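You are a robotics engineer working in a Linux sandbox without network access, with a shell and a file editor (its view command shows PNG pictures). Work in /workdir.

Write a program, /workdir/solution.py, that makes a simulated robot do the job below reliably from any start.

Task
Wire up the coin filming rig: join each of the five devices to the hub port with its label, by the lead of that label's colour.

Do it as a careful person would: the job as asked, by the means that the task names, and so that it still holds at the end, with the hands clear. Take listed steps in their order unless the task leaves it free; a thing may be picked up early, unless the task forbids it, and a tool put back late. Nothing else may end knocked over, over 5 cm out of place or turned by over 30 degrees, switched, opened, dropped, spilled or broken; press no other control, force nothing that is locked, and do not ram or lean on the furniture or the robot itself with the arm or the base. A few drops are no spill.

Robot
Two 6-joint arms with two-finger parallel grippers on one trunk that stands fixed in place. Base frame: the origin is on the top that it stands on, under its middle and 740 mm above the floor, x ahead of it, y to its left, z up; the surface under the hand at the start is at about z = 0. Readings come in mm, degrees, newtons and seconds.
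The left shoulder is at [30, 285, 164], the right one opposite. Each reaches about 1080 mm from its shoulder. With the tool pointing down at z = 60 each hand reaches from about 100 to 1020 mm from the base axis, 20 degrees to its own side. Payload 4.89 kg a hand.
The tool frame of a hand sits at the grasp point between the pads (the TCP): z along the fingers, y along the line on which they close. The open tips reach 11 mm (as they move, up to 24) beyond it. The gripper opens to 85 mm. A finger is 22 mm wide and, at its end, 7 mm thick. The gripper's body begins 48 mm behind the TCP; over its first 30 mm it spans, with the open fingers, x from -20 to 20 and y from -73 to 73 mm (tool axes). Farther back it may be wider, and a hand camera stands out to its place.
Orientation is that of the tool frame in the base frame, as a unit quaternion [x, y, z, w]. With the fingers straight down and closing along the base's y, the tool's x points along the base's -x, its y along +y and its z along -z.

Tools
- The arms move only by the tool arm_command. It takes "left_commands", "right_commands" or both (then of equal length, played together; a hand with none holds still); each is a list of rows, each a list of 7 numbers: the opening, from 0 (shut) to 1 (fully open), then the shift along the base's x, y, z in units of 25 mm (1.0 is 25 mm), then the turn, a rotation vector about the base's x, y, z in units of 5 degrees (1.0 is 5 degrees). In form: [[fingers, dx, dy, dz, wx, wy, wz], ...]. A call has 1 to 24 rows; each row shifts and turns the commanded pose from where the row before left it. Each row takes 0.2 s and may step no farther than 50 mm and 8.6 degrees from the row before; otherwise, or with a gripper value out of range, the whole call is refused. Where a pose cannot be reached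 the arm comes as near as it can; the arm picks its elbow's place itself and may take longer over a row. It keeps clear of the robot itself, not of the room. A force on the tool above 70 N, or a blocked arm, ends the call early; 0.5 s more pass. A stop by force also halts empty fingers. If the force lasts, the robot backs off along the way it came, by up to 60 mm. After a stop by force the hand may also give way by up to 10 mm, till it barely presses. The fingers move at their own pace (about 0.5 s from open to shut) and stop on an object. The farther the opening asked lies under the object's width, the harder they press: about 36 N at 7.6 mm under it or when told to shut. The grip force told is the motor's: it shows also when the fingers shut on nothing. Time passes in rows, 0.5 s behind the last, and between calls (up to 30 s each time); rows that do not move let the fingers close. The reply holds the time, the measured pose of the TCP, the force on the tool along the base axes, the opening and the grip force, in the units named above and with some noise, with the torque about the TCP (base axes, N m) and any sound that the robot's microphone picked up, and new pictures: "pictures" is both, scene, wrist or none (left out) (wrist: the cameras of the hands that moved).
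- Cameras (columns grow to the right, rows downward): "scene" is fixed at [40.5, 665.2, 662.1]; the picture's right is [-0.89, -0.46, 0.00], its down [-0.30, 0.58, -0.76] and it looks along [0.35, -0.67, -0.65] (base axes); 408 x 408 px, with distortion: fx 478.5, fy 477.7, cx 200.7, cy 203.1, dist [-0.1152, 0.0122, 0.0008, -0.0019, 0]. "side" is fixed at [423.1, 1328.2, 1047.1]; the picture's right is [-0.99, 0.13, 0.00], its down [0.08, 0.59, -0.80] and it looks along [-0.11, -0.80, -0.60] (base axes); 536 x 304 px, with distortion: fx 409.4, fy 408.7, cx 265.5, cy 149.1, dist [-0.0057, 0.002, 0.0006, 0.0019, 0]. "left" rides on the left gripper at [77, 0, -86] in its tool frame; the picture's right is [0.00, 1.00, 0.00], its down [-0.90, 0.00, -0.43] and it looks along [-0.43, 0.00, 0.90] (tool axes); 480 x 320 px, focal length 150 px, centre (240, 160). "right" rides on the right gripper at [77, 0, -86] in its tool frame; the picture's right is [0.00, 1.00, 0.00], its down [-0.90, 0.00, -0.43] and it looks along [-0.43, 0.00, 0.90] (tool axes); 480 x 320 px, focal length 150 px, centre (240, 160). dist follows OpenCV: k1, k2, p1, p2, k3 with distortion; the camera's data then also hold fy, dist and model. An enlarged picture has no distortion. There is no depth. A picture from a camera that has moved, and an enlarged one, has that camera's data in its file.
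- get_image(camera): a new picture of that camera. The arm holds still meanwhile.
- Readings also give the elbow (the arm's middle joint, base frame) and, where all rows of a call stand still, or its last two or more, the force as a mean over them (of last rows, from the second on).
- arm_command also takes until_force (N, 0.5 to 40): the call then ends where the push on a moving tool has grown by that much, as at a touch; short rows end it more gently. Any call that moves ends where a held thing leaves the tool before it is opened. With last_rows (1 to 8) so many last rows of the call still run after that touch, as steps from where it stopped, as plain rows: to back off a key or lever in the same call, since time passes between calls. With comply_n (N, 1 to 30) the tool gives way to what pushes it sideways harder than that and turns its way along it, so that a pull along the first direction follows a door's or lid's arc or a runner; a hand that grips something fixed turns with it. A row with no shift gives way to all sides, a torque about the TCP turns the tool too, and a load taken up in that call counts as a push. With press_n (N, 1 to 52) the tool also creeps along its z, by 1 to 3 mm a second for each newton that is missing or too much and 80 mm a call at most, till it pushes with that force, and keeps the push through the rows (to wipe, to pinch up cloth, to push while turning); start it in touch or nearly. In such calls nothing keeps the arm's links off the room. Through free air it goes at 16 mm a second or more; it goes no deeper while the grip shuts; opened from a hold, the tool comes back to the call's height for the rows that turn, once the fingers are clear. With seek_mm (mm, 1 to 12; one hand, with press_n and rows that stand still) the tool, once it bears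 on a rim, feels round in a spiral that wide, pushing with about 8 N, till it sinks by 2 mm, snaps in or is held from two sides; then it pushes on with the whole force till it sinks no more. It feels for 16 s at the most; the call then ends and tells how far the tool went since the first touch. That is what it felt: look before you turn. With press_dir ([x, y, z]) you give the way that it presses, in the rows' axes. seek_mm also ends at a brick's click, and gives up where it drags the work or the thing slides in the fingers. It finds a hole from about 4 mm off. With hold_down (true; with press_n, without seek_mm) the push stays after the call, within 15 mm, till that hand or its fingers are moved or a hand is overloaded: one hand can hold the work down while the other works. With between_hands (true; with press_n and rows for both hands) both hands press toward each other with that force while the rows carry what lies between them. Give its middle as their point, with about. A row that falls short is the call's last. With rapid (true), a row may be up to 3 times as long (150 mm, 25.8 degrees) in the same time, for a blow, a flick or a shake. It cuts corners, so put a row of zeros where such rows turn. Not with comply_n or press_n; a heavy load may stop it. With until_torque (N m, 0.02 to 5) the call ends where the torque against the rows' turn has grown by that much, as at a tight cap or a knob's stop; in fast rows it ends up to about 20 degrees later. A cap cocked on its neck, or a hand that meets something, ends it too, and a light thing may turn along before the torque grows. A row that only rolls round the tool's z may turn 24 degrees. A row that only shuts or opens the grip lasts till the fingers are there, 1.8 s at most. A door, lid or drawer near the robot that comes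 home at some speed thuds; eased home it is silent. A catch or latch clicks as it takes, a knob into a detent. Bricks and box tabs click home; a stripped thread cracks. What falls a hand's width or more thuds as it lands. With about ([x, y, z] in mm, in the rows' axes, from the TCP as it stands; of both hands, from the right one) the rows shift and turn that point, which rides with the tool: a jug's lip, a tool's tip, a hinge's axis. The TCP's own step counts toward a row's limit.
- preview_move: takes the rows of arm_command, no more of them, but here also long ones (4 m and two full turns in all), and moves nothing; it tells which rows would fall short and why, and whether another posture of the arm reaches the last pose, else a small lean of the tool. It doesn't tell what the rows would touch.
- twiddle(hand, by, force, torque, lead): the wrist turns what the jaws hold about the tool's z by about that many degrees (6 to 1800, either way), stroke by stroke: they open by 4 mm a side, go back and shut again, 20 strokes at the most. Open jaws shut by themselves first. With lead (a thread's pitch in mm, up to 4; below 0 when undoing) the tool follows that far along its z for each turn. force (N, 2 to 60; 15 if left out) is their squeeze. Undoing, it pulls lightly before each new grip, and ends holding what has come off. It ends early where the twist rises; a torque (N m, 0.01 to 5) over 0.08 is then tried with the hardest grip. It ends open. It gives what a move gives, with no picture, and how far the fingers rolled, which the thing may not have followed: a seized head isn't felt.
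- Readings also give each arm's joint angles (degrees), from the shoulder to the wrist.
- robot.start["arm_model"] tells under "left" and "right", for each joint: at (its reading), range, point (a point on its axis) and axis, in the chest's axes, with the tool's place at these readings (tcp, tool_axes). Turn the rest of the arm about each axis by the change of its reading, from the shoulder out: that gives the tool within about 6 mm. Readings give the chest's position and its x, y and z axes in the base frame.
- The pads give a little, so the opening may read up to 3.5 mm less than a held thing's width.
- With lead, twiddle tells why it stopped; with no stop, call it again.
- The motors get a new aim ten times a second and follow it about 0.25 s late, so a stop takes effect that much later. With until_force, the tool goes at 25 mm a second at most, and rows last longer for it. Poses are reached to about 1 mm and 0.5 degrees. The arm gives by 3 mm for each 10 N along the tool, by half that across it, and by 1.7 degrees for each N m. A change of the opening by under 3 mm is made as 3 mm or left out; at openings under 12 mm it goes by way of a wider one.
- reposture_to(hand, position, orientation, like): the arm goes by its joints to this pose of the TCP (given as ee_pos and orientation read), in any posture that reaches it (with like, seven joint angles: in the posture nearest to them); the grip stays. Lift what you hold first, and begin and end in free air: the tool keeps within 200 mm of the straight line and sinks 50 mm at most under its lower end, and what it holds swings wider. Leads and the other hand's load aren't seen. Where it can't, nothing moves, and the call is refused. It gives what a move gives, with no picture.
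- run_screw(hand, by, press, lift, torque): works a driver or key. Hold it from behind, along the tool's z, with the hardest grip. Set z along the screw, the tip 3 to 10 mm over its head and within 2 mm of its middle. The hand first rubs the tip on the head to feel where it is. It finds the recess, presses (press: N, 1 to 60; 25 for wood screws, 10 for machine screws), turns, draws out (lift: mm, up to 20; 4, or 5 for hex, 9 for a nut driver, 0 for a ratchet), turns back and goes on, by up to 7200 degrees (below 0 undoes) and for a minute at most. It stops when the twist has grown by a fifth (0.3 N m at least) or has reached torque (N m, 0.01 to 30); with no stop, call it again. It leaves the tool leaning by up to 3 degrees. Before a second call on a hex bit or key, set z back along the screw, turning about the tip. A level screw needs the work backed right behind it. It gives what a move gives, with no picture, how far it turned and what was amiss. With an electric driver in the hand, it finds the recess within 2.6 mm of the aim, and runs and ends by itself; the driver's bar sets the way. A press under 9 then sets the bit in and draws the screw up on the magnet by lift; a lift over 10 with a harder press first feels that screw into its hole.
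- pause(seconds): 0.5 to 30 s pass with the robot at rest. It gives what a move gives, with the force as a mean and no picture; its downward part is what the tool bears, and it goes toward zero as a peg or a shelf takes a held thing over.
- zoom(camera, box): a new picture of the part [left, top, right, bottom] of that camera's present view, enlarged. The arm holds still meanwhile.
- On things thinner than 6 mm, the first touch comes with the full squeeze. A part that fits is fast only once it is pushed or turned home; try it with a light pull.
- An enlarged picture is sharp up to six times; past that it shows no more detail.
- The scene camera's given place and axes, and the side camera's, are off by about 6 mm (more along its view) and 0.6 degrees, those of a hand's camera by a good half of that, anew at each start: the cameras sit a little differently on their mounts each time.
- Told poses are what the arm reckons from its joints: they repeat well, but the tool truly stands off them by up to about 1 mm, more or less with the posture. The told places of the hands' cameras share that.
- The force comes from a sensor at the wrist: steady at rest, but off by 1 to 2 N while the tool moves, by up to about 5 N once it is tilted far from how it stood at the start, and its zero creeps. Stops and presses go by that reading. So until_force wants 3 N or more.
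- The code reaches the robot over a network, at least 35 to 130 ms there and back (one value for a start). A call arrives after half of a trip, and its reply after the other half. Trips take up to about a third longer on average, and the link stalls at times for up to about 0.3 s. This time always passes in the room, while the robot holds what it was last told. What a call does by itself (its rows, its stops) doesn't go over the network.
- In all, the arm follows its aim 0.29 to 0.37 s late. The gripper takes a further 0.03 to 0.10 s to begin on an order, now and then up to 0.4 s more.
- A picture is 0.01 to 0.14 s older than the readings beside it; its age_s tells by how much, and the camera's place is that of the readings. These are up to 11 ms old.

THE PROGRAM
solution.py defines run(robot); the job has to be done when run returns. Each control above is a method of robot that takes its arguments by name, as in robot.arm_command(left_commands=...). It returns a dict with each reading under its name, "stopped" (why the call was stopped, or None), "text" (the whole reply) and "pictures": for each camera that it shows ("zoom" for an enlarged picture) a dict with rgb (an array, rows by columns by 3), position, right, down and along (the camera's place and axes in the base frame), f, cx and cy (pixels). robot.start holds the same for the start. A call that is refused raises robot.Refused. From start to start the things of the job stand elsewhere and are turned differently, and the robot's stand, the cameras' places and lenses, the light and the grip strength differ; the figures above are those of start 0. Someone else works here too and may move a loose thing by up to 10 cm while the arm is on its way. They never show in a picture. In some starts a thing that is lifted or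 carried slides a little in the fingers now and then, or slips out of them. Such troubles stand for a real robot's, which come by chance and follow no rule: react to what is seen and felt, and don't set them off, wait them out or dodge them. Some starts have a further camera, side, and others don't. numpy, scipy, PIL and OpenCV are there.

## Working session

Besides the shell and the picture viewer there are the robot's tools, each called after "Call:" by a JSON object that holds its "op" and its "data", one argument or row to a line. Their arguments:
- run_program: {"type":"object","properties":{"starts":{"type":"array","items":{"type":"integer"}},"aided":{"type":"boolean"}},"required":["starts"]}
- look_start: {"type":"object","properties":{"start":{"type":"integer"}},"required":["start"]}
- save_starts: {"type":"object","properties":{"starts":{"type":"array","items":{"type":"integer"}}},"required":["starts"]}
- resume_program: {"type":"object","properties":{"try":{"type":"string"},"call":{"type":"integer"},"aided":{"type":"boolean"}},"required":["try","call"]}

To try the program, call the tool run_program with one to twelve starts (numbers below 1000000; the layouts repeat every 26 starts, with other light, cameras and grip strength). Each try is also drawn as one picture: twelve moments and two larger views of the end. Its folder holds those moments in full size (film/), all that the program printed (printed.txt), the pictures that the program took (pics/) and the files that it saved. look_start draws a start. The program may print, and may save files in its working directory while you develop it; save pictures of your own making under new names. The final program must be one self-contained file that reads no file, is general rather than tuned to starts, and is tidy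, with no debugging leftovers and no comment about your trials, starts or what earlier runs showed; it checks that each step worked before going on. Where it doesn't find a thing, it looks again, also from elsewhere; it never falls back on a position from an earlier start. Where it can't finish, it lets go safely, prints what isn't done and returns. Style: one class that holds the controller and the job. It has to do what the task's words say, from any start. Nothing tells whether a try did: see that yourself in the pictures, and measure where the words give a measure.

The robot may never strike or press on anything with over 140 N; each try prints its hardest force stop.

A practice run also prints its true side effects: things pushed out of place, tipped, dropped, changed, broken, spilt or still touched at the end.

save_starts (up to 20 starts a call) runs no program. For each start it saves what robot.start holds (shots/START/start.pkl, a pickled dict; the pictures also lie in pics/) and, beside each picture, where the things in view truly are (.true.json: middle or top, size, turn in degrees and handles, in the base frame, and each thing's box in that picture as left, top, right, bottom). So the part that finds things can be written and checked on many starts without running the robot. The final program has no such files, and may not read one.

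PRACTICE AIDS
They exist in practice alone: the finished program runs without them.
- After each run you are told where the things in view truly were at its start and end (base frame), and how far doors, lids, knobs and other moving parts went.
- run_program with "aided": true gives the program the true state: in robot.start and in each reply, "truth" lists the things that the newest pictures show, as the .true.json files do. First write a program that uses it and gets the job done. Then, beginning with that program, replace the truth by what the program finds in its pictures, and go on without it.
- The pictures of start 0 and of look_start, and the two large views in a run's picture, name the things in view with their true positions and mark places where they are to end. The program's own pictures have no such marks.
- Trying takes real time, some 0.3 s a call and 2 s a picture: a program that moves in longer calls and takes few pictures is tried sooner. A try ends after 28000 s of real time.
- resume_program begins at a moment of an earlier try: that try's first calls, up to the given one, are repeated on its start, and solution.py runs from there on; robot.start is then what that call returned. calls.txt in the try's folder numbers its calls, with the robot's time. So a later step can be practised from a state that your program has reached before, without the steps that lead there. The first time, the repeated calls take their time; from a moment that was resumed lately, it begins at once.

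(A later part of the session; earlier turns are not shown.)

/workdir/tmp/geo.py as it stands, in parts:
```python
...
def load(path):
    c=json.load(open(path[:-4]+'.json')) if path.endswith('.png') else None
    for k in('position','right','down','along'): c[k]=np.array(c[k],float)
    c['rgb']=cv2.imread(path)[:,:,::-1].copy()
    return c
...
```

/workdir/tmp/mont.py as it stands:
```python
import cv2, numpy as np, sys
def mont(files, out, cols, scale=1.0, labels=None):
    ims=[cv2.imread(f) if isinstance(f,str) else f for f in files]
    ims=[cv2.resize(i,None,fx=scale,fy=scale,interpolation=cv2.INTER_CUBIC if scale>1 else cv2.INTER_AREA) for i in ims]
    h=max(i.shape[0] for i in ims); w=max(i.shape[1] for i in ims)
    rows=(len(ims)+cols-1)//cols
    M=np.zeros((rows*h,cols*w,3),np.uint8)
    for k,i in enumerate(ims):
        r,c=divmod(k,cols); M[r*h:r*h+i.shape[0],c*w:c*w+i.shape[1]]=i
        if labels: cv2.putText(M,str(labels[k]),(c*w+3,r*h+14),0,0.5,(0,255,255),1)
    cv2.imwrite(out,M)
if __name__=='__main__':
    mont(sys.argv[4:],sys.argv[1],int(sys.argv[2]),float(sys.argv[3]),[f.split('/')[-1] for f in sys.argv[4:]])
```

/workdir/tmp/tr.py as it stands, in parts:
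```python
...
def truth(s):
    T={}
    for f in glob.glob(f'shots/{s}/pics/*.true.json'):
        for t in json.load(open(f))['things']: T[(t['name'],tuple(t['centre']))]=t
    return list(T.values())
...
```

View /workdir/tmp/m1.png

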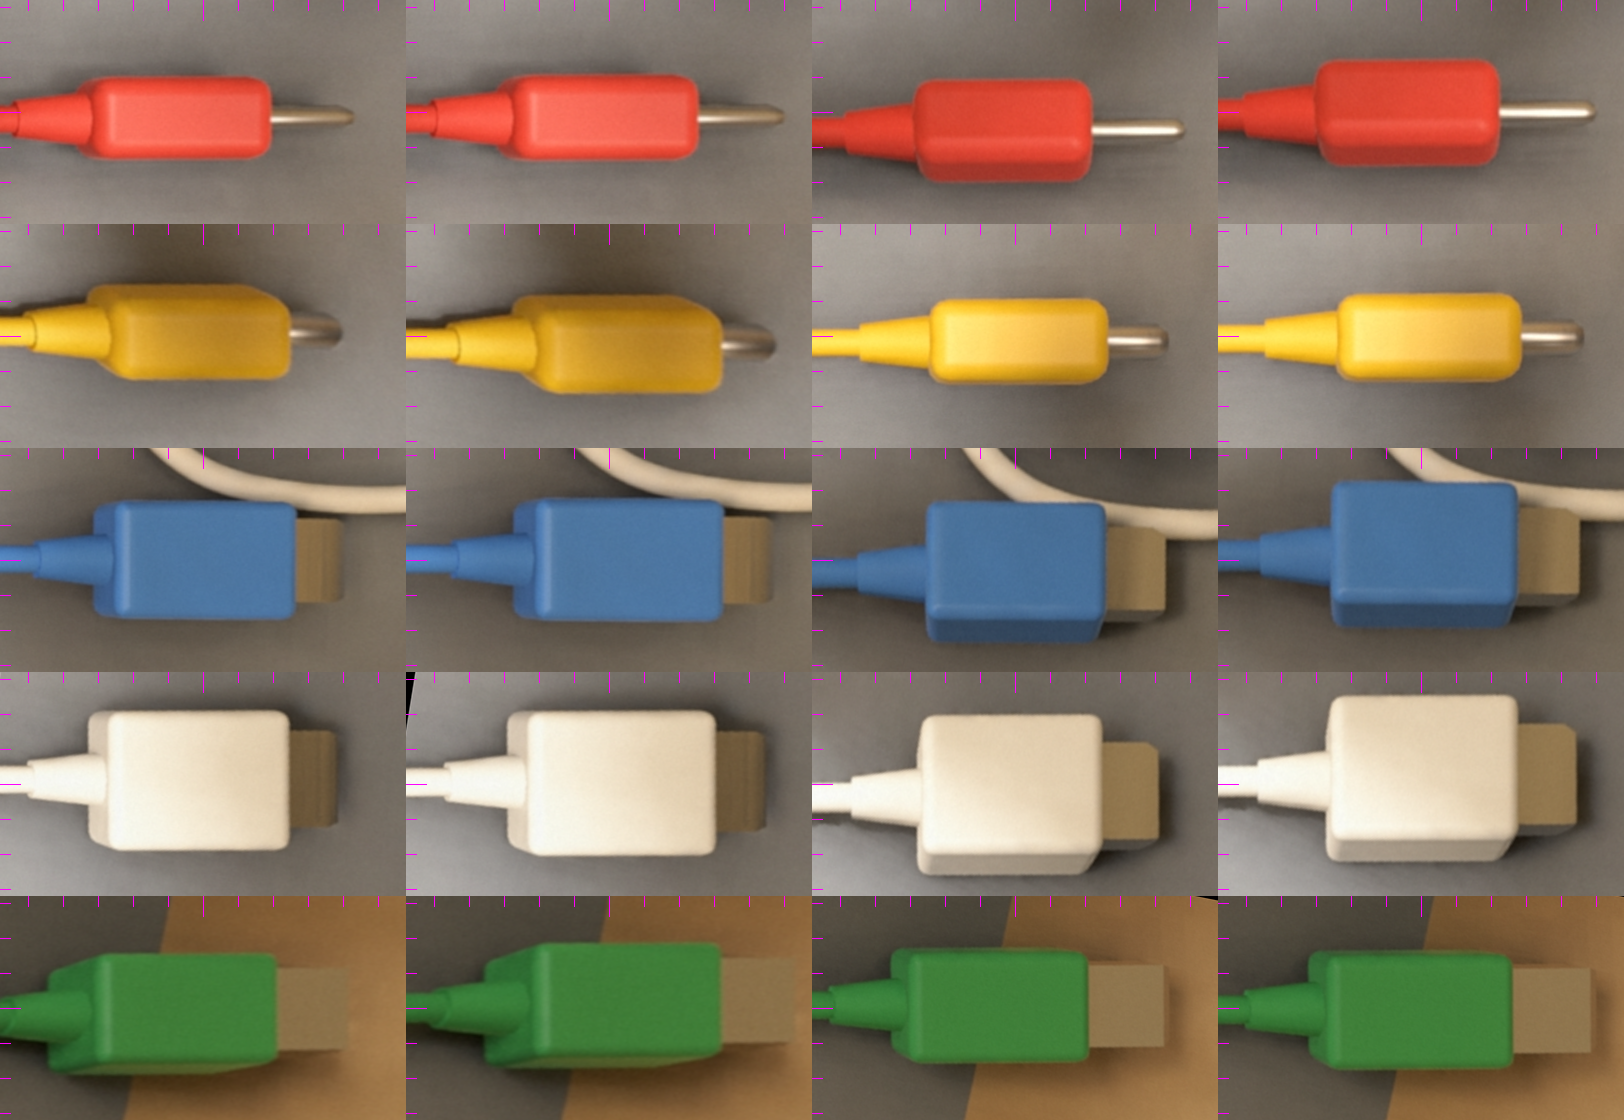

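```bash
mkdir -p /workdir/src; cd /workdir; cat > src/a_head.py <<'E'
"""Wire up the coin filming rig.

Each of the five leads goes from the hub port with its colour to the device with the same label.
Everything is found with the hand cameras. Lengths are in mm, angles in degrees, forces in N.

A pose is [x, y, z, yaw, roll, pitch]. A plug's pose is that of the middle of its housing, a
box's that of the middle of its front at port height; their x axis is the way a plug goes in.
A hand's pose is that of the point between its fingertips; with no roll and pitch the fingers
point straight down, and its camera rides behind it.
"""
from types import SimpleNamespace

import cv2
import numpy as np
from scipy import ndimage
from scipy.optimize import least_squares
from scipy.spatial.transform import Rotation

HANDS = ("left", "right")
OTHER = {"left": "right", "right": "left"}
SIDE = {"left": 1, "right": -1}
DOWN = np.diag([-1.0, 1.0, -1.0])       # tool axes of a hand with no yaw, roll or pitch
FINGERTIP = 23.6                        # beyond the TCP, with the fingers nearly shut

# Plugs: housing width, rounding of its edges, length of the metal tip.
PLUGS = {"yellow": (12, 3.0, 10), "red": (12, 3.0, 14), "blue": (17, 1.3, 9),
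         "white": (20, 1.3, 9), "green": (16, 1.3, 13)}
COLOURS = tuple(PLUGS)
HOUSING_LENGTH, HOUSING_HEIGHT = 26, 12
HUES = {"yellow": 48, "red": 5, "blue": 213, "green": 122}

# Boxes: name, width, height with all that stands on it, place along the bench from the hub.
BOXES = {"yellow": ("ring light", 102, 251, 360), "red": ("microphone", 80, 192, 260),
         "blue": ("microscope", 85, 210, 160), "hub": ("hub", 200, 75, 0),
         "white": ("monitor", 146, 181, -190), "green": ("video camera", 90, 220, -330)}
BOX_DEPTH, BOX_HEIGHT = 100, 60
PORT_HEIGHT, PORT_PITCH = 26, 38
PLATE, LABEL, LABEL_RISE = (30, 20.4), (34, 14), 20.4


E
cat > src/c_vision.py <<'E'
    # ------------------------------------------------------------------ pictures

    def view(self, hand, picture, tcp):
        """A picture of a hand camera together with where that camera truly was."""
        view = SimpleNamespace(
            hand=hand, tcp=np.array(tcp, float), rgb=picture["rgb"].astype(np.float32),
            told=np.array([picture["right"], picture["down"], picture["along"]], float),
            f=picture["f"], centre=np.array([picture["cx"], picture["cy"]], float))
        return self.mounted(view, self.mount_error[hand])

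    def mounted(self, view, error):
        """Place a view's camera, given the shift and turn of the camera on its mount."""
        view.eye = view.tcp + (self.mount_place[view.hand] + error[:3]) @ view.told
        view.axes = Rotation.from_rotvec(error[3:], degrees=True).as_matrix() @ view.told
        return view

    @staticmethod
    def project(view, points):
        ahead = (points - view.eye) @ view.axes.T
        return view.centre + view.f * ahead[..., :2] / np.maximum(ahead[..., 2:], 1.0)

    @staticmethod
    def pixel_size(view, points):
        """Millimetres per pixel at these points."""
        return (points - view.eye) @ view.axes[2] / view.f

    @staticmethod
    def sample(image, pixels):
        """Interpolated values of a one-channel image; NaN outside it."""
        return ndimage.map_coordinates(image, [pixels[..., 1] - 0.5, pixels[..., 0] - 0.5],
                                       order=1, cval=np.nan)

    def colour_at(self, view, points):
        pixels = self.project(view, points)
        return np.stack([self.sample(view.rgb[..., k], pixels) for k in range(3)], -1)

    def edges(self, image, pixels, normals, reach):
        """The steepest fall of the image along each normal: its pixel and how far it falls."""
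        steps = np.arange(-reach - 1.5, reach + 1.6, 0.5)
        profile = self.sample(image, pixels[:, None] + steps[:, None] * normals[:, None])
        fall = ndimage.gaussian_filter1d(profile[:, :-2] - profile[:, 2:], 1.2, axis=1)
        fall = np.where(np.isnan(fall).any(1, keepdims=True), 0.0, fall)
        steps = steps[1:-1]
        peak = 1 + np.argmax((fall * np.exp(-0.5 * (steps / (reach + 1)) ** 2))[:, 1:-1], 1)
        before, top, after = (fall[np.arange(len(peak)), peak + k] for k in (-1, 0, 1))
        between = 0.5 * (before - after) / np.minimum(before - 2 * top + after, -1e-9)
        offset = steps[peak] + 0.5 * np.clip(between, -1, 1)
        return pixels + offset[:, None] * normals, top

    # ------------------------------------------------------------------ finding ports

    @staticmethod
    def port_outline(offsets):
        """Points on the rims of the plates and labels of a box, and their outward normals."""
        points, normals = [], []
        for offset in offsets:
            for (width, height), rise in ((PLATE, 0), (LABEL, LABEL_RISE)):
                for sign in (-1, 1):
                    for t in np.linspace(3 - width / 2, width / 2 - 3, 10):
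                        points.append([0, offset + t, rise + sign * height / 2])
                        normals.append([0, 0, sign])
                    for t in np.linspace(3 - height / 2, height / 2 - 3, 6):
                        points.append([0, offset + sign * width / 2, rise + t])
                        normals.append([0, sign, 0])
        return np.array(points, float), np.array(normals, float)

    def fit_ports(self, view, pose, offsets):
        """Fit a box's pose to the rims of its plates and labels.

        Gives the pose, the share of the rims that was seen, and the edges it rests on.
        """
        image = np.log(view.rgb.max(2) + 25)
        rim, outward = self.port_outline(offsets)
        pose = np.array(pose, float)
        for reach in (2.5, 1.5, 1.0, 0.7):
            pixels = self.project(view, self.place(rim, pose))
            along = self.project(view, self.place(rim + np.cross(outward, [1, 0, 0]), pose))
            normals = (along - pixels)[:, ::-1] * [1, -1]
            out = self.project(view, self.place(rim + outward, pose)) - pixels
            normals *= (np.sign(np.sum(normals * out, 1)) /
                        np.maximum(np.linalg.norm(normals, axis=1), 1e-9))[:, None]
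            scale = max(self.pixel_size(view, pose[:3]), 0.1)
            found, fall = self.edges(image, pixels, normals, max(reach / scale, 1.5))
            seen = fall > 0.05
            if seen.sum() < 20:
                return pose, 0.0, None
            edges = (rim[seen], found[seen], normals[seen])

            def misfit(free):
                return self.rim_misfit(view, [*free[:2], PORT_HEIGHT, free[2], 0, 0], *edges)

            fit = least_squares(misfit, pose[[0, 1, 3]], loss="cauchy", f_scale=0.5)
            pose[[0, 1, 3]] = fit.x
        close = np.abs(fit.fun) < max(0.9, 0.45 / scale)
        return pose, close.sum() / len(rim), tuple(part[close] for part in edges)

    def rim_misfit(self, view, pose, rim, found, normals):
        return np.sum((self.project(view, self.place(rim, pose)) - found) * normals, 1)

    def label_colour(self, view, port):
        """The colour of a port's label, judged against the grey plate under it."""
        spots = np.array([[0, t, z] for t in np.linspace(-12, 12, 9) for z in (-5, -4, 4, 5)])
        label = self.colour_at(view, self.place(spots + [0, 0, LABEL_RISE], port))
        plate = self.colour_at(view, self.place(spots * [1, 1, 1.6], port))
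        tint = np.median(np.nan_to_num(label), 0) / (np.median(np.nan_to_num(plate), 0) + 1)
        return self.colour_name(tint)

    @staticmethod
    def colour_name(rgb):
        hue, saturation, _ = cv2.cvtColor(np.float32(rgb)[None, None], cv2.COLOR_RGB2HSV)[0, 0]
        if saturation < 0.28:
            return "white"
        return min(HUES, key=lambda colour: abs((hue - HUES[colour] + 180) % 360 - 180))

    def spot_ports(self, view):
        """All ports in a view, as (quality, colour, pose): a light plate under a label, on black."""
        image = cv2.GaussianBlur(np.log(view.rgb.max(2) + 25), (0, 0), 0.8)
        spots = np.mgrid[220:520:1.5, -640:640:2.5, PORT_HEIGHT:PORT_HEIGHT + 1].reshape(3, -1).T
        spots = spots[np.isfinite(self.sample(image, self.project(view, spots)))]
        level = [self.sample(image, self.project(view, spots + [0, 0, z]))
                 for z in (-7, 7, -15, 30.5)]
        spots = spots[np.minimum(level[0], level[1]) - np.maximum(level[2], level[3]) > 0.2]
        rim, outward = self.port_outline([0])
        probes = np.vstack([rim[::2] - 1.8 * outward[::2], rim[::2] + 1.8 * outward[::2]])
        yaws = np.arange(-48, 49, 8)
        scores = np.zeros((len(yaws), len(spots)))
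        for score, yaw in zip(scores, yaws):
            values = self.sample(image, self.project(
                view, spots[:, None] + self.place(probes, [0, 0, 0, yaw, 0, 0])))
            step = np.nan_to_num(np.subtract(*np.split(values, 2, axis=1)))
            score[:] = np.clip(step, -0.3, 0.3).mean(1)
        ports = []
        while len(spots) and scores.max() > 0.13:
            turn, best = np.unravel_index(scores.argmax(), scores.shape)
            pose, quality, _ = self.fit_ports(view, [*spots[best], yaws[turn], 0, 0], [0])
            if quality > 0.7:
                ports.append((quality, self.label_colour(view, pose), pose))
            scores[:, np.linalg.norm(spots - spots[best], axis=1) < 22] = 0
        return ports

    # ------------------------------------------------------------------ finding plugs

    @staticmethod
    def likeness(view, colour):
        """An image that is high where the view shows this colour."""
        red, green, blue = np.moveaxis(view.rgb, 2, 0)
        if colour == "white":
            return 0.7 * np.log(view.rgb.min(2) + 25)
        excess = {"red": red - green, "yellow": np.minimum(red, green) - blue,
                  "blue": blue - red, "green": green - np.maximum(red, blue)}[colour]
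        return excess / (view.rgb.max(2) + 25)

    def outline(self, view, colour, pose):
        """Points along the outline of a plug's housing, in the plug's frame, and their normals.

        The points lie on the box that is left of the housing without its rounding.
        """
        width, rounding, _ = PLUGS[colour]
        half = np.array([HOUSING_LENGTH, width, HOUSING_HEIGHT]) / 2 - rounding
        corners = half * (np.indices((2, 2, 2)).reshape(3, -1).T * 2 - 1)
        pixels = self.project(view, self.place(corners, pose))
        hull = cv2.convexHull(pixels.astype(np.float32), returnPoints=False)[:, 0]
        points, normals = [], []
        for a, b in zip(hull, np.roll(hull, -1)):
            along = pixels[b] - pixels[a]
            length = np.linalg.norm(along) + 1e-9
            count = int(length * self.pixel_size(view, pose[:3]) / 1.2) + 1
            for share in (np.arange(count) + 0.5) / count:
                points.append(corners[a] + share * (corners[b] - corners[a]))
                normals.append([along[1] / length, -along[0] / length])
        points, normals = np.array(points), np.array(normals)
        sleeve = self.place(np.linspace([-13, 0, 0], [-30, 0, 0], 12), pose)
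        rims = self.rim_pixels(view, colour, pose, points, normals)
        apart = np.linalg.norm(rims[:, None] - self.project(view, sleeve), axis=2).min(1)
        free = apart * self.pixel_size(view, pose[:3]) > 4.2
        return points[free], normals[free]

    def rim_pixels(self, view, colour, pose, points, normals):
        points = self.place(points, pose)
        rounding = PLUGS[colour][1] / self.pixel_size(view, points)
        return self.project(view, points) + rounding[:, None] * normals

    def fit_plug(self, views, colour, pose, doubt, reaches=(3.0, 2.0, 1.2, 0.8)):
        """Fit a plug's pose to its outline. Gives the pose and the share of the outline seen.

        doubt tells how far the pose may be off: along, across and over the plug, then in yaw,
        roll and pitch.
        """
        images = [self.likeness(view, colour) for view in views]
        guess, change = np.array(pose, float), np.zeros(6)

        def changed(change):
            return np.r_[self.place(change[:3] * doubt[:3], guess),
                         guess[3:] + change[3:] * doubt[3:]]

        for reach in reaches:
            pose, edges, total = changed(change), [], 0
            for view, image in zip(views, images):
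                points, normals = self.outline(view, colour, pose)
                scale = max(self.pixel_size(view, pose[:3]), 0.1)
                found, fall = self.edges(image, self.rim_pixels(view, colour, pose, points, normals),
                                         normals, max(reach / scale, 1.5))
                seen = fall > 0.02
                edges.append((view, points[seen], normals[seen], found[seen], 0.12 + 0.4 * scale))
                total += len(points)

            def misfit(change):
                pose = changed(change)
                return np.concatenate([
                    np.sum((self.rim_pixels(view, colour, pose, points, normals) - found) * normals, 1)
                    * self.pixel_size(view, guess[:3]) / noise
                    for view, points, normals, found, noise in edges] + [change])

            fit = least_squares(misfit, change, loss="soft_l1" if reach > 2 else "cauchy")
            change = fit.x
        return changed(change), np.sum(np.abs(fit.fun[:-6]) < 2.5) / max(total, 1)

    def spot_plugs(self, view, colour):
        """All plugs of a colour that lie in a view, as (quality, pose)."""
        width = PLUGS[colour][0]
        image = cv2.GaussianBlur(self.likeness(view, colour), (0, 0), 0.8)
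        spots = np.mgrid[20:520:2.0, -640:640:2.0, 6:7].reshape(3, -1).T
        spots = spots[np.isfinite(self.sample(image, self.project(view, spots)))]

        def values(offsets, yaw=0):
            turned = self.place(np.array(offsets, float), [0, 0, 0, yaw, 0, 0])
            return np.nan_to_num(self.sample(image, self.project(view, spots[:, None] + turned)),
                                 nan=-1.0)

        ring = [[np.cos(a), np.sin(a), 0] for a in np.arange(8) * np.pi / 4]
        inner, outer = np.sort(values(np.multiply(ring, 4))), np.sort(values(np.multiply(ring, 24)))
        spots = spots[(inner[:, 2] - outer[:, 4] > 0.1) & (outer[:, 2] > -1)]
        housing = [[s, t * (width / 2 - 2.5), 0] for s in (-10, -5, 0, 5, 10) for t in (-1, 0, 1)]
        yaws = np.arange(-180, 180, 10)
        scores = np.zeros((len(yaws), len(spots)))
        for score, yaw in zip(scores, yaws):
            flanks = [np.median(values([[s, t * (width / 2 + 7), 0] for s in range(-10, 11, 5)], yaw), 1)
                      for t in (-1, 1)]
            tail = values([[s, 0, -1] for s in (-17, -20, -23, -26)], yaw).mean(1)
            nose = values([[s, 0, -1] for s in (21, 25, 29)], yaw).mean(1)
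            inside = np.sort(values(housing, yaw))[:, 2:10].mean(1)
            score[:] = np.minimum(inside - np.maximum(*flanks), 0.6) + 0.6 * (tail - nose)
        plugs = []
        while len(spots) and scores.max() > 0.2 and len(plugs) < 4:
            turn, best = np.unravel_index(scores.argmax(), scores.shape)
            guess = np.array([*spots[best], yaws[turn], 0, 0], float)
            shade = np.median(np.nan_to_num(self.colour_at(view, self.place(housing, guess))), 0)
            if self.colour_name(shade) == colour:
                pose, quality = self.fit_plug([view], colour, guess, np.array([5, 5, .01, 15, .1, .1]))
                if quality > 0.4:
                    plugs.append((quality, pose))
            scores[:, np.linalg.norm(spots - spots[best], axis=1) < 15] = 0
        return plugs

E
cat > src/b_geom.py <<'E'
class Wiring:
    """The controller of both arms and the job that they do."""

    def __init__(self, robot):
        self.robot = robot
        self.state = robot.start
        self.mount_error = {hand: np.zeros(6) for hand in HANDS}
        self.mount_place, self.mount_axes = {}, {}
        for hand in HANDS:
            picture = robot.start["pictures"][hand]
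            axes = np.array([picture["right"], picture["down"], picture["along"]], float)
            tool = Rotation.from_quat(self.state[hand + "_orientation"]).as_matrix()
            self.mount_place[hand] = axes @ np.subtract(picture["position"], self.state[hand + "_ee_pos"])
            self.mount_axes[hand] = axes @ tool

    @staticmethod
    def axes(pose):
        return Rotation.from_euler("ZXY", np.asarray(pose, float)[..., 3:], degrees=True).as_matrix()

    def place(self, points, pose):
        """Points given in the frame of a pose, in the base frame."""
        return np.asarray(points, float) @ self.axes(pose).T + np.asarray(pose, float)[:3]

E
cat > tmp/off.py <<'E'
import sys,pickle,json,glob,types,time; sys.path.insert(0,'tmp')
import numpy as np, cv2
from mont import mont
from tr import truth
np.set_printoptions(suppress=True,precision=2,linewidth=200)
S=types.ModuleType('S'); exec(''.join(open(f).read() for f in sorted(glob.glob('src/[a-y]_*.py'))),S.__dict__)
def rig(s):
    st=pickle.load(open(f'shots/{s}/start.pkl','rb'))
    return S.Wiring(types.SimpleNamespace(start=st))
E
cat > tmp/t1.py <<'E'
import sys; sys.path.insert(0,'tmp')
from off import *
for s in map(int,sys.argv[1:]):
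    w=rig(s); d=pickle.load(open(f'runs/009_start{s}/data.pkl','rb'))
    t=time.time(); print('==',s)
    for c in d:
        if c['tag']=='row':
            v=w.view(c['hand'],c,c['pos'])
            print(c['hand'],[(round(q,2),col,*np.round(p[[0,1,3]]).astype(int).tolist()) for q,col,p in w.spot_ports(v)])
    print(time.time()-t); t=time.time()
    T=[x for x in truth(s) if 'plug' in x['name']]
    for col in S.COLOURS:
        out=[]
        for c in d:
            if c['tag']=='mat':
                v=w.view(c['hand'],c,c['pos'])
                for q,p in w.spot_plugs(v,col):
                    e=[(np.hypot(*(p[:2]-x['centre'][:2])),(p[3]-x['yaw']-90+180)%360-180,i) for i,x in enumerate(T) if col in x['name']]
                    e=min(e) if e else (999,0,-1)
                    out.append(f"#{e[2]}:{q:.2f},{e[0]:.0f},{e[1]:.0f}" if e[0]<20 else f"FALSE{q:.2f}{np.round(p[[0,1,3]])}")
        print(col,out)
    print(time.time()-t)
E
sed -i 's/float(q)/q/' tmp/t1.py; python3 tmp/t1.py 11 0 5 | sed 's/np.float64//g'
```

```text
== 11
left [((1.0), 'blue', 414, -36, -1), ((1.0), 'yellow', 415, 39, -1), ((1.0), 'blue', 415, 122, 0), ((1.0), 'red', 414, 2, -1), ((0.94), 'white', 414, -73, -1)]
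left [((0.98), 'red', 416, 221, -2), ((1.0), 'yellow', 358, 323, 10)]
left []
right []
right [((1.0), 'green', 413, -370, 0), ((1.0), 'white', 414, -231, 0)]
right [((1.0), 'green', 414, -117, 0), ((1.0), 'white', 414, -79, 0), ((1.0), 'blue', 414, -41, 0), ((1.0), 'red', 414, -4, 0), ((1.0), 'yellow', 414, 34, 0)]
0.34124183654785156
yellow ['FALSE0.47[ 124.  178. -151.]', '#0:0.55,10,-11', 'FALSE0.41[198. 425.   0.]', 'FALSE0.47[ 123.  177. -152.]', 'FALSE0.43[175. 229.  63.]', '#0:0.95,4,179', 'FALSE0.41[ 214.  425. -182.]', '#1:0.95,2,2', 'FALSE0.48[ 230.  320. -136.]', 'FALSE0.40[ 214.  425. -181.]']
red ['#2:0.98,1,-0', '#3:1.00,0,-1', '#3:0.96,0,-1', '#2:0.51,18,-165', 'FALSE0.43[377. 107. -96.]', 'FALSE0.42[ 323.  112. -113.]', '#3:0.96,0,-0', '#2:1.00,1,-0', '#3:0.98,2,0', '#2:1.00,2,-2', '#3:0.88,3,-180', '#2:0.78,11,179']
blue ['#4:0.87,2,1', '#5:0.69,2,0', '#4:0.87,2,1', '#5:0.69,2,-0']
white ['#7:0.46,5,2', 'FALSE0.46[399. 148.  90.]', 'FALSE0.45[ 432. -116.   -1.]', 'FALSE0.46[434. 113. -25.]', 'FALSE0.44[434. 112. -25.]', 'FALSE0.46[434. 146.  16.]', 'FALSE0.43[398. 131.  81.]', 'FALSE0.41[  74. -380.   87.]', 'FALSE0.40[ 437. -223.   -6.]', '#6:0.56,2,-1', '#7:0.51,1,-10', 'FALSE0.48[433. 244.  73.]', 'FALSE0.47[437. -55.  46.]', 'FALSE0.41[429. 126. -30.]', 'FALSE0.46[399. 140. -90.]']
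green ['#9:1.00,2,-1']
6.491305351257324
== 0
left [((0.89), 'yellow', 409, 37, -4), ((0.84), 'blue', 415, 120, -3), ((0.98), 'blue', 406, -39, -4), ((0.91), 'red', 407, -1, -4), ((0.75), 'white', 404, -77, -3)]
left []
left []
right []
right [((1.0), 'green', 400, -369, -5), ((0.94), 'white', 411, -231, 2)]
right [((0.98), 'blue', 406, -36, -1), ((0.97), 'red', 407, 3, -1), ((0.98), 'yellow', 409, 42, -1), ((0.94), 'green', 403, -113, -1), ((0.97), 'white', 404, -75, -1)]
0.34509778022766113
yellow ['FALSE0.53[145. 179. 110.]', 'FALSE0.43[185. 107. 116.]', 'FALSE0.41[167. 150. -65.]', 'FALSE0.45[440.  -1.  87.]', 'FALSE0.42[265.  53. -68.]', 'FALSE0.44[258.  31.  21.]', 'FALSE0.46[266.  44. -89.]', '#0:0.80,4,-0', '#1:0.69,5,-0', '#0:0.47,11,-167', '#1:0.55,12,170', 'FALSE0.55[422. 337.  97.]', 'FALSE0.54[181.  92. 116.]', 'FALSE0.43[220. 129. 133.]', 'FALSE0.55[435.  69.  56.]', 'FALSE0.45[262.  54. -62.]', 'FALSE0.44[257.  83. 129.]']
red ['FALSE0.42[335. 151.  72.]', 'FALSE0.43[283. 156.  70.]', 'FALSE0.54[438. -45. -91.]', 'FALSE0.44[433. -23. -50.]', 'FALSE0.42[ 323.  115. -112.]', 'FALSE0.41[ 271.  123. -116.]', '#3:1.00,0,-1', '#2:1.00,1,-1', 'FALSE0.54[436.  35. -98.]', 'FALSE0.43[ 238.   62. -113.]', 'FALSE0.44[ 247.  103. -121.]', 'FALSE0.43[ 291.   44. -110.]']
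blue ['#5:0.96,2,0', '#4:0.85,4,1', 'FALSE0.41[431. -75. 102.]', '#5:0.84,4,0', '#4:0.76,7,-1']
white ['#7:0.71,4,-1', '#7:0.56,5,-3', 'FALSE0.41[429. -20. -16.]', 'FALSE0.41[425. -63.  -4.]', 'FALSE0.41[420. 170. -25.]', 'FALSE0.44[411. 329. -39.]', 'FALSE0.47[ 238. -484.  -91.]', 'FALSE0.42[ 435. -232.    1.]', 'FALSE0.51[424. -92.  88.]', 'FALSE0.48[ 426. -387.  -32.]', '#7:0.43,3,17', 'FALSE0.45[195.  23. -41.]', 'FALSE0.56[189.  32. 134.]', 'FALSE0.43[429. 241.  65.]', 'FALSE0.46[429. -38.   1.]', 'FALSE0.50[427. -66.  -1.]', 'FALSE0.51[253.  45. -81.]']
green ['#9:1.00,4,-0', '#9:0.56,8,178', '#8:0.51,7,-180']
7.277801752090454
== 5
left [((0.97), 'white', 420, -30, -1), ((0.97), 'red', 420, 46, -1), ((0.98), 'yellow', 420, 85, -1), ((0.91), 'blue', 420, 169, -2), ((1.0), 'green', 420, -68, -1), ((1.0), 'blue', 420, 8, -1)]
left [((0.88), 'yellow', 374, 375, 4), ((0.77), 'red', 419, 270, -1), ((0.77), 'blue', 420, 169, -2)]
left []
right []
right [((0.97), 'white', 420, -174, 2), ((0.81), 'green', 403, -311, -17)]
right [((0.95), 'green', 421, -57, 2), ((1.0), 'white', 421, -18, 1), ((0.97), 'red', 422, 60, 1), ((1.0), 'blue', 421, 21, 1), ((0.91), 'yellow', 422, 99, 1)]
0.3688364028930664
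yellow ['#0:1.00,3,1', '#0:0.52,16,-168', '#0:0.65,9,-0', '#1:1.00,3,0', '#1:0.79,3,0', 'FALSE0.58[399. 395.  91.]', 'FALSE0.58[395. 380. -89.]', '#0:1.00,3,-180', '#0:0.83,3,-1', '#1:0.55,15,-167', '#1:1.00,3,0']
red ['FALSE0.42[351. 153. 110.]', 'FALSE0.47[383.  47.  63.]', 'FALSE0.44[384.  62. -74.]', 'FALSE0.45[349.  35. -51.]', 'FALSE0.55[309. 127. -68.]', '#3:1.00,5,0', '#2:0.52,20,165', '#2:1.00,5,-1', 'FALSE0.47[351. 202. 110.]', 'FALSE0.43[350. 170. 112.]', 'FALSE0.41[363. 170. 110.]', 'FALSE0.45[302. 127. -68.]']
blue ['#4:0.54,10,180', '#4:1.00,4,-0', '#5:0.95,4,-2', '#5:0.47,8,-3', '#5:0.43,8,40', '#4:0.50,10,3', '#5:0.56,13,2']
white ['#6:0.54,5,-3', '#7:0.84,5,179', '#7:0.41,15,-1', 'FALSE0.42[415. -98. -59.]', 'FALSE0.48[431. 451.   1.]', 'FALSE0.45[434. 270.  58.]', 'FALSE0.41[383. 380.  56.]', 'FALSE0.48[431. 451.   1.]', 'FALSE0.42[ 419. -258.    3.]', 'FALSE0.46[428. -98.  37.]', '#7:0.44,13,179', '#6:0.56,12,-0', '#6:0.41,11,5', '#7:0.55,13,-0', '#6:0.56,10,-12', 'FALSE0.41[407.  44.  90.]']
green ['#9:1.00,7,-1', 'FALSE0.51[ 424. -320. -107.]']
6.8815131187438965
```

```bash
cd /workdir; python3 - <<'E'
s=open('src/c_vision.py').read()
i=s.index('    def spot_plugs')
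s=s[:i]+'''    def chart(self, view):
        """Where a view shows each lead on the bench, as maps with a cell per millimetre."""
        height, width = view.rgb.shape[:2]
        rays = np.array([[*((corner - view.centre) / view.f), 1] for corner in
                         ((0, 0), (width, 0), (0, height), (width, height))]) @ view.axes
        corners = view.eye[:2] + rays[:, :2] * view.eye[2] / np.maximum(-rays[:, 2:], 0.05)
        low = np.clip(corners.min(0), [0, -660], [480, 620]).astype(int)
        high = np.clip(corners.max(0), low + 40, [520, 660]).astype(int)
        cells = np.moveaxis(np.mgrid[low[0]:high[0], low[1]:high[1], 6:7][..., 0], 0, -1)
        pixels = np.float32(self.project(view, cells) - 0.5)
        flat = SimpleNamespace(rgb=cv2.GaussianBlur(cv2.remap(
            view.rgb, pixels, None, cv2.INTER_LINEAR, borderMode=cv2.BORDER_REPLICATE), (0, 0), 0.7))
        seen = (pixels > 0).all(2) & (pixels < [width - 1, height - 1]).all(2)
        for name, box in self.boxes.items():
            local = (cells - box[:3]) @ self.axes(box)
            seen &= (local[..., 0] < -1) | (np.abs(local[..., 1]) > BOXES[name][1] / 2)
        hue, saturation, _ = cv2.split(cv2.cvtColor(flat.rgb, cv2.COLOR_RGB2HSV))
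        masks = {}
        for colour in COLOURS:
            relief = cv2.morphologyEx(self.likeness(flat, colour), cv2.MORPH_TOPHAT, np.ones((37, 37)))
            if colour == "white":
                right_tint = saturation < 0.33
            else:
                right_tint = np.abs((hue - HUES[colour] + 180) % 360 - 180) < HUE_SPREAD[colour]
            peak = cv2.dilate(relief * right_tint, np.ones((7, 7)))
            masks[colour] = seen & right_tint & (relief > np.maximum(LEAST_RELIEF[colour], 0.45 * peak))
        return SimpleNamespace(low=low, seen=seen, masks=masks)

    @staticmethod
    def lookup(chart, mask, points):
        """The values of a chart's map under these points; 0 off the chart."""
        cells = np.moveaxis(points[..., :2] - chart.low, -1, 0)
        return ndimage.map_coordinates(mask.astype(np.float32), cells, order=1)

    def spot_plugs(self, view, chart, colour):
        """All plugs of a colour that lie in a view, as (quality, pose)."""
        width, mask = PLUGS[colour][0], chart.masks[colour]
        depth = ndimage.distance_transform_edt(ndimage.binary_closing(mask, iterations=2))
        cores = np.argwhere((depth > 4) & (depth > cv2.dilate(depth, np.ones((5, 5))) - 1))
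        spots = np.c_[cores + chart.low, np.full(len(cores), 6.0)][::2]
        yaws = np.arange(-180, 180, 8)
        turns = self.axes([[0, 0, 0, yaw, 0, 0] for yaw in yaws])

        def share(image, alongs, acrosses):
            offsets = np.array([[s, t, 0] for s in alongs for t in acrosses], float)
            points = spots[:, None, None] + np.einsum("tij,nj->tni", turns, offsets)
            return self.lookup(chart, image, points).mean(2)

        housing = share(mask, range(-11, 12, 2), np.linspace(1.5 - width / 2, width / 2 - 1.5, 4))
        flanks = share(mask, range(-12, 13, 4), (-width / 2 - 6, width / 2 + 6))
        neck = share(mask, (-21, -25), (-7, 7)) + share(mask, (21, 25), (-7, 7))
        tail, nose = share(mask, range(-28, -16, 2), (0,)), share(mask, range(20, 32, 2), (0,))
        in_view = share(chart.seen, (-26, 0, 14), (-width / 2, width / 2)) > 0.99
        scores = (housing - flanks - 0.3 * neck + 0.4 * (tail - nose)) * in_view * (housing > 0.62)
        plugs = []
        while len(spots) and scores.max() > 0.75:
            best, turn = np.unravel_index(scores.argmax(), scores.shape)
            pose, quality = self.fit_plug([view], colour, [*spots[best], yaws[turn], 0, 0], LYING)
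            if quality > 0.45:
                plugs.append((quality, pose, scores.max()))
            scores[np.linalg.norm(spots - spots[best], axis=1) < 17] = 0
        return plugs

'''
open('src/c_vision.py','w').write(s)
s=open('src/a_head.py').read()
s=s.replace('''"green": 122}
''','''"green": 122}
HUE_SPREAD = {"yellow": 17, "red": 17, "blue": 35, "green": 40}
LEAST_RELIEF = {"yellow": 0.14, "red": 0.2, "blue": 0.15, "white": 0.14, "green": 0.12}

# How far a plug's pose may be off a guess: along, across, up, yaw, roll, pitch.
LYING = np.array([5, 5, 0.3, 15, 1, 1])
''')
open('src/a_head.py','w').write(s)
s=open('src/b_geom.py').read()
s=s.replace("        self.mount_error =","        self.boxes = {}\n        self.mount_error =")
open('src/b_geom.py','w').write(s)
E
cat > tmp/t1.py <<'E'
import sys; sys.path.insert(0,'tmp')
from off import *
ims=[]
for s in map(int,sys.argv[1:]):
    w=rig(s); d=pickle.load(open(f'runs/009_start{s}/data.pkl','rb'))
    t=time.time(); print('==',s)
    P=[]
    for c in d:
        if c['tag']=='row': P+=w.spot_ports(w.view(c['hand'],c,c['pos']))
    hub=np.median([p for q,col,p in P if col=='blue' and p[1]<min(pp[1] for _,cc,pp in P if cc=='blue')+30],0)
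    w.boxes['hub']=hub
    for q,col,p in P:
        if abs(p[1]-hub[1])>100: w.boxes[col]=p
    print({k:np.round(p[[0,1,3]]).astype(int).tolist() for k,p in w.boxes.items()})
    T=[x for x in truth(s) if 'plug' in x['name']]
    V=[w.view(c['hand'],c,c['pos']) for c in d if c['tag']=='mat']; C=[w.chart(v) for v in V]
    im=np.zeros((520,1320,3),np.uint8)
    for ch in C: im[ch.low[0]:ch.low[0]+ch.seen.shape[0],ch.low[1]+660:ch.low[1]+660+ch.seen.shape[1]][ch.seen]=50
    for ch in C:
        for col,b in zip(S.COLOURS,[(0,255,255),(0,0,255),(255,100,0),(255,255,255),(0,200,0)]):
            im[ch.low[0]:ch.low[0]+ch.seen.shape[0],ch.low[1]+660:ch.low[1]+660+ch.seen.shape[1]][ch.masks[col]]=b
    ims.append(im[::-1,::-1].copy())
    got=set(); out=[]
    for col in S.COLOURS:
        for v,ch in zip(V,C):
                for q,p,sc in w.spot_plugs(v,ch,col):
                    e=[(np.hypot(*(p[:2]-x['centre'][:2])),(p[3]-x['yaw']-90+180)%360-180,i) for i,x in enumerate(T) if col in x['name']]
                    e=min(e) if e else (999,0,-1)
                    if e[0]<14 and abs(e[1])<15:
                        got.add(e[2])
                        if q<.7 or sc<.95: out.append(f"{col[0]}{e[2]}:q{q:.2f},s{sc:.2f}")
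                    else: out.append(f"FALSE {col} q{q:.2f} s{sc:.2f}{np.round(p[[0,1,3]])} {e[0]:.0f} {e[1]:.0f}")
    print(out,'MISSED',[(x['name'],x['centre']) for i,x in enumerate(T) if i not in got],round(time.time()-t,1))
mont(ims,'tmp/m1.png',2,0.6)
E
python3 tmp/t1.py 0 1 2 3 4 5 6 7 8 9 10 11
```

```text
== 0
{'hub': [406, -37, -2], 'blue': [415, 120, -3], 'green': [400, -369, -5], 'white': [411, -231, 2]}
['FALSE yellow q1.00 s1.27[422. 338. 108.] 277 -4', 'FALSE yellow q1.00 s1.23[427. 323. -72.] 276 176', 'FALSE yellow q0.56 s1.09[232. -26. -50.] 244 -166', 'FALSE red q0.57 s1.27[448. 219.  89.] 98 15', 'FALSE red q0.59 s1.22[448. 205. -91.] 98 -165', 'FALSE white q0.49 s0.92[255.  45. -96.] 277 -42', 'FALSE white q0.52 s0.79[278.  64. -68.] 287 -14', 'FALSE white q0.53 s0.93[431. 217. 118.] 427 172', 'FALSE white q0.58 s1.19[ 70. 384. -90.] 664 -36', 'FALSE white q0.49 s1.04[ 245. -484. -106.] 267 -52', 'FALSE white q0.79 s1.03[ 371. -206.  125.] 2 179', 'w6:q0.98,s0.88', 'FALSE white q0.55 s1.08[230. -23. -53.] 232 1', 'FALSE white q0.58 s0.89[244.  12. -57.] 253 -3', 'FALSE white q0.70 s0.83[214. -17. 131.] 246 -175'] MISSED [('white plug', [373.0, -206.0, 6.0])] 4.0
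== 1
{'hub': [364, 64, 0], 'blue': [341, 223, 0], 'red': [362, 321, 0], 'yellow': [339, 428, 11], 'green': [354, -279, 3], 'white': [348, -133, 1]}
['FALSE yellow q0.56 s0.93[248. 405. -78.] 10 164', 'FALSE yellow q0.58 s0.86[288. 426. -79.] 11 163', 'FALSE yellow q0.53 s0.96[289. 424. -72.] 13 170', 'FALSE red q0.52 s0.87[177. 170.  64.] 127 -28', 'FALSE red q0.46 s0.88[270. -26.  76.] 334 -21', 'FALSE red q0.46 s0.96[ 176.  171. -116.] 126 152', 'FALSE red q0.45 s0.78[ 242.  215. -126.] 92 137', 'FALSE red q0.52 s1.10[ 263.  -58. -123.] 365 140', 'b5:q0.62,s1.40', 'w7:q0.93,s0.87', 'FALSE white q0.51 s0.91[  73.  386. -125.] 487 -32', 'FALSE white q0.51 s1.21[265. -26.  94.] 51 -173'] MISSED [('white plug', [242.0, -71.0, 7.0])] 2.9
== 2
{'hub': [415, 11, 0], 'blue': [417, 168, -1], 'red': [417, 269, 0], 'yellow': [417, 369, 1], 'white': [407, -178, 1], 'green': [415, -320, 0]}
['FALSE yellow q0.51 s0.81[109. 295. -84.] 17 169', 'FALSE red q0.65 s1.00[377. 184. -63.] 13 -177', 'FALSE red q0.54 s0.91[375. 189. -42.] 8 -156', 'w6:q0.57,s1.39', 'FALSE white q0.46 s0.99[ 388. -122.   77.] 54 -174', 'FALSE white q0.48 s0.93[413. 123. -73.] 296 36', 'FALSE white q0.53 s0.78[  71. -441.  -63.] 364 39', 'w7:q0.69,s1.30', 'FALSE white q0.58 s0.83[405. 126. -73.] 298 36', 'FALSE white q0.53 s0.80[397. 163. -67.] 333 42', 'FALSE white q0.58 s0.78[402.  -6. -59.] 167 50', 'FALSE green q0.76 s0.99[ 176. -394.   76.] 1 -180', 'FALSE green q0.91 s1.00[ 221. -404.   77.] 1 -179'] MISSED [] 3.8
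== 3
{'hub': [416, -36, 0], 'blue': [418, 126, -1], 'yellow': [409, 333, 2], 'red': [388, 224, -2], 'green': [399, -377, -8], 'white': [414, -231, 2]}
['FALSE red q0.56 s0.87[316. 127. -91.] 10 -166', 'FALSE red q0.47 s0.94[316. 122. -95.] 15 -170', 'FALSE red q0.60 s1.01[ 351.  104. -113.] 14 169', 'FALSE red q0.57 s0.93[311. 123. -94.] 14 -169', 'FALSE white q0.45 s1.18[ 278.  -50. -103.] 138 -18', 'FALSE white q0.48 s0.92[ 289.  -13. -112.] 173 -27', 'w6:q0.53,s0.85', 'FALSE white q0.45 s1.17[336. 133.  75.] 319 160', 'FALSE white q0.46 s0.89[273. -75. -81.] 116 4'] MISSED [] 2.8
== 4
{'hub': [415, -38, 0], 'blue': [416, 125, 0], 'yellow': [414, 332, 3], 'red': [417, 223, 0], 'white': [414, -231, 1], 'green': [407, -375, 4]}
['FALSE yellow q0.51 s0.86[295. 284. -62.] 17 171', 'FALSE yellow q0.46 s0.79[330. 312. -73.] 15 160', 'FALSE yellow q0.58 s1.02[ 253. -500.  180.] 796 53', 'FALSE red q0.48 s0.87[ 353.  106. -106.] 11 -171', 'FALSE red q0.50 s0.83[310. 118. -98.] 18 -163', 'FALSE red q0.55 s0.98[ 309.  128. -135.] 9 160', 'FALSE red q0.58 s1.08[ 309.  118. -106.] 18 -171', 'FALSE red q0.58 s1.06[ 352.  102. -104.] 15 -169', 'b4:q0.68,s1.09', 'b4:q0.61,s1.06', 'FALSE blue q0.56 s0.98[ 204. -115.  113.] 2 -179', 'FALSE white q0.51 s1.01[334. 129.  66.] 350 -175', 'FALSE white q0.47 s1.02[150.  75.  58.] 327 177', 'FALSE green q1.00 s1.40[ 231. -493.  -87.] 999 0', 'FALSE green q1.00 s1.40[ 277. -491.  -86.] 999 0'] MISSED [] 2.9
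== 5
{'hub': [421, 14, 0], 'blue': [420, 169, -2], 'yellow': [374, 375, 4], 'red': [419, 270, -1], 'white': [420, -174, 2], 'green': [403, -311, -17]}
['FALSE yellow q0.57 s0.88[183. 385. -50.] 15 -168', 'FALSE yellow q0.60 s0.87[224. 405. -50.] 16 -168', 'FALSE yellow q1.00 s1.00[174. 398. -62.] 3 -180', 'FALSE yellow q0.63 s1.03[221. 405. -75.] 14 167', 'FALSE red q0.67 s0.83[325. 233. -70.] 13 179', 'b5:q0.55,s1.40', 'FALSE white q0.54 s1.08[404.  53. -91.] 208 -31', 'FALSE white q0.47 s1.03[305.  79.  16.] 214 76', 'FALSE white q0.50 s0.76[276. 189. -74.] 327 -14', 'w6:q0.67,s1.07', 'FALSE white q0.49 s1.03[ 322. -127.  105.] 10 165', 'FALSE white q0.52 s1.11[306.  82. 115.] 217 175', 'FALSE white q0.46 s1.00[320. 141.  55.] 276 115', 'w6:q0.65,s0.99', 'FALSE green q0.56 s0.88[ 241. -367.   84.] 16 178'] MISSED [] 3.2
== 6
{'hub': [417, -41, 0], 'blue': [415, 118, -1], 'red': [415, 218, -1], 'yellow': [401, 319, 7], 'white': [418, -231, 2], 'green': [380, -371, 0]}
['FALSE red q0.88 s0.82[ 269.   43. -114.] 71 -179', 'FALSE red q0.52 s0.79[ 290.   85. -107.] 25 -172', 'FALSE red q0.67 s0.94[ 294.   88. -108.] 22 -173', 'FALSE red q0.56 s0.94[345.  74. -93.] 15 -166', 'FALSE red q0.80 s0.89[ 272.   35. -116.] 78 179', 'FALSE blue q0.67 s1.04[ 204. -123.   63.] 4 180', 'FALSE white q0.46 s0.93[258.  71.  25.] 255 105', 'FALSE white q0.55 s1.02[ 77. 390. 122.] 613 -158', 'w7:q0.58,s1.40', 'FALSE white q0.53 s1.01[288. 132. -34.] 311 46', 'FALSE white q0.46 s0.87[265.  65.  28.] 248 108', 'FALSE white q0.65 s0.86[ 289. -151.  -80.] 33 0'] MISSED [('blue plug', [201.0, -124.0, 6.0])] 3.3
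== 7
{'hub': [395, -39, -3], 'blue': [415, 117, -3], 'green': [412, -371, -3], 'white': [419, -228, 2]}
['y0:q0.57,s1.40', 'FALSE yellow q1.00 s1.26[428. 319. -86.] 205 171', 'FALSE yellow q1.00 s1.15[427. 335.  94.] 202 -9', 'FALSE yellow q0.54 s1.01[ 289. -503.   -0.] 856 -103', 'FALSE red q0.59 s1.06[328. 158. 124.] 15 11', 'FALSE red q0.59 s1.24[446. 218.  90.] 87 -23', 'FALSE red q0.61 s1.17[446. 202. -90.] 83 157', 'FALSE red q0.66 s0.93[326. 160. -64.] 12 -177', 'FALSE red q0.57 s0.91[374. 172. -55.] 20 -168', 'FALSE red q0.70 s0.95[328. 166. -66.] 8 -179', 'FALSE red q0.51 s0.87[372. 180. -61.] 13 -174', 'FALSE blue q0.49 s0.86[ 280. -122. -180.] 8 -89', 'FALSE white q0.61 s1.18[400.  82. -89.] 451 2', 'FALSE white q0.53 s1.12[ 70. 392. 134.] 801 -135', 'FALSE white q0.57 s1.10[400. 103. -89.] 472 2', 'FALSE white q0.50 s0.96[428. 216. 120.] 586 -149', 'FALSE white q0.48 s0.97[344. 184. 110.] 551 -159', 'FALSE white q0.54 s0.90[402.  77. -83.] 446 8'] MISSED [] 3.0
== 8
{'hub': [417, -83, 1], 'blue': [417, 69, 1], 'red': [413, 176, 1], 'yellow': [395, 273, 6], 'green': [420, -426, 3], 'white': [410, -285, 4]}
['FALSE red q0.55 s1.15[319. 161.  47.] 12 -18', 'r2:q0.57,s1.23', 'FALSE red q0.63 s0.85[ 319.  160. -133.] 13 162', 'FALSE red q0.68 s1.03[ 324.  156. -115.] 13 180', 'FALSE white q0.77 s0.84[ 218.    5. -149.] 331 -42', 'FALSE white q0.46 s0.97[308. 184. 108.] 496 -145', 'FALSE white q0.46 s0.88[438. 125. -33.] 454 74', 'FALSE white q0.46 s0.87[293. 153. 126.] 465 -127'] MISSED [] 3.1
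== 9
{'hub': [416, 65, 0], 'blue': [419, 222, -2], 'red': [418, 322, 2], 'yellow': [418, 424, 2], 'green': [400, -271, 1], 'white': [412, -122, 1]}
['FALSE yellow q0.63 s0.87[242. 409. -76.] 9 167', 'FALSE yellow q0.60 s0.87[288. 427. -48.] 15 -165', 'FALSE yellow q0.61 s1.02[243. 410. -60.] 9 -177', 'FALSE yellow q0.57 s0.87[288. 427. -48.] 15 -165', 'FALSE yellow q0.45 s0.81[295. 137. -92.] 285 151', 'FALSE red q0.52 s1.00[389. 337. -78.] 19 -166', 'FALSE red q0.56 s0.94[ 337.  341. -109.] 16 163', 'FALSE blue q0.59 s0.87[267. -52.  86.] 9 -171', 'FALSE white q0.47 s0.93[ 78. 381. -74.] 619 12', 'FALSE white q0.58 s1.10[350. 249. -88.] 453 -2', 'FALSE white q0.46 s0.81[321. 273. -91.] 476 -5', 'FALSE white q0.47 s0.79[283. 154. 119.] 359 -155'] MISSED [] 3.3
== 10
{'hub': [414, 59, 0], 'blue': [415, 217, -2], 'red': [416, 317, 0], 'yellow': [401, 426, 3], 'green': [414, -272, 0], 'white': [414, -130, 1]}
['FALSE yellow q0.88 s1.08[ 312.  335. -134.] 72 105', 'FALSE yellow q0.63 s1.04[ 293.  319. -140.] 87 99', 'FALSE yellow q0.47 s0.86[306. 389. -77.] 18 162', 'FALSE yellow q0.82 s0.95[300. 405. -59.] 2 -180', 'FALSE red q0.53 s0.95[339. 297. -78.] 19 163', 'FALSE red q0.53 s0.88[302. 276. -48.] 19 -167', 'FALSE red q0.47 s0.78[317. 158.  88.] 137 -31', 'FALSE blue q0.46 s0.86[192.   7.  57.] 8 176', 'FALSE blue q0.51 s0.86[231. -18.  61.] 6 180', 'FALSE white q0.60 s1.12[ 72. 389. 118.] 678 -150', 'FALSE white q0.51 s0.87[  74.  384. -132.] 673 -40', 'w7:q0.55,s1.26'] MISSED [] 3.2
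== 11
{'hub': [414, -39, 0], 'blue': [415, 122, 0], 'red': [416, 221, -2], 'yellow': [358, 323, 10], 'green': [413, -370, 0], 'white': [414, -231, 0]}
['y0:q0.61,s1.01', 'FALSE yellow q0.98 s0.95[ 210.  365. -127.] 4 179', 'FALSE yellow q0.57 s0.88[ 238.  322. -116.] 15 -170', 'FALSE red q0.54 s0.85[330. 136. -96.] 18 -165', 'FALSE red q0.51 s0.93[377. 119. -84.] 17 -164', 'FALSE red q0.51 s0.81[ 324.  137. -133.] 19 158', 'FALSE red q0.92 s1.09[ 377.  129. -101.] 7 179', 'FALSE white q0.57 s0.94[ 80. 389. -86.] 648 13'] MISSED [('blue plug', [229.0, -157.0, 6.0]), ('green plug', [208.0, -337.0, 6.0])] 2.9
```

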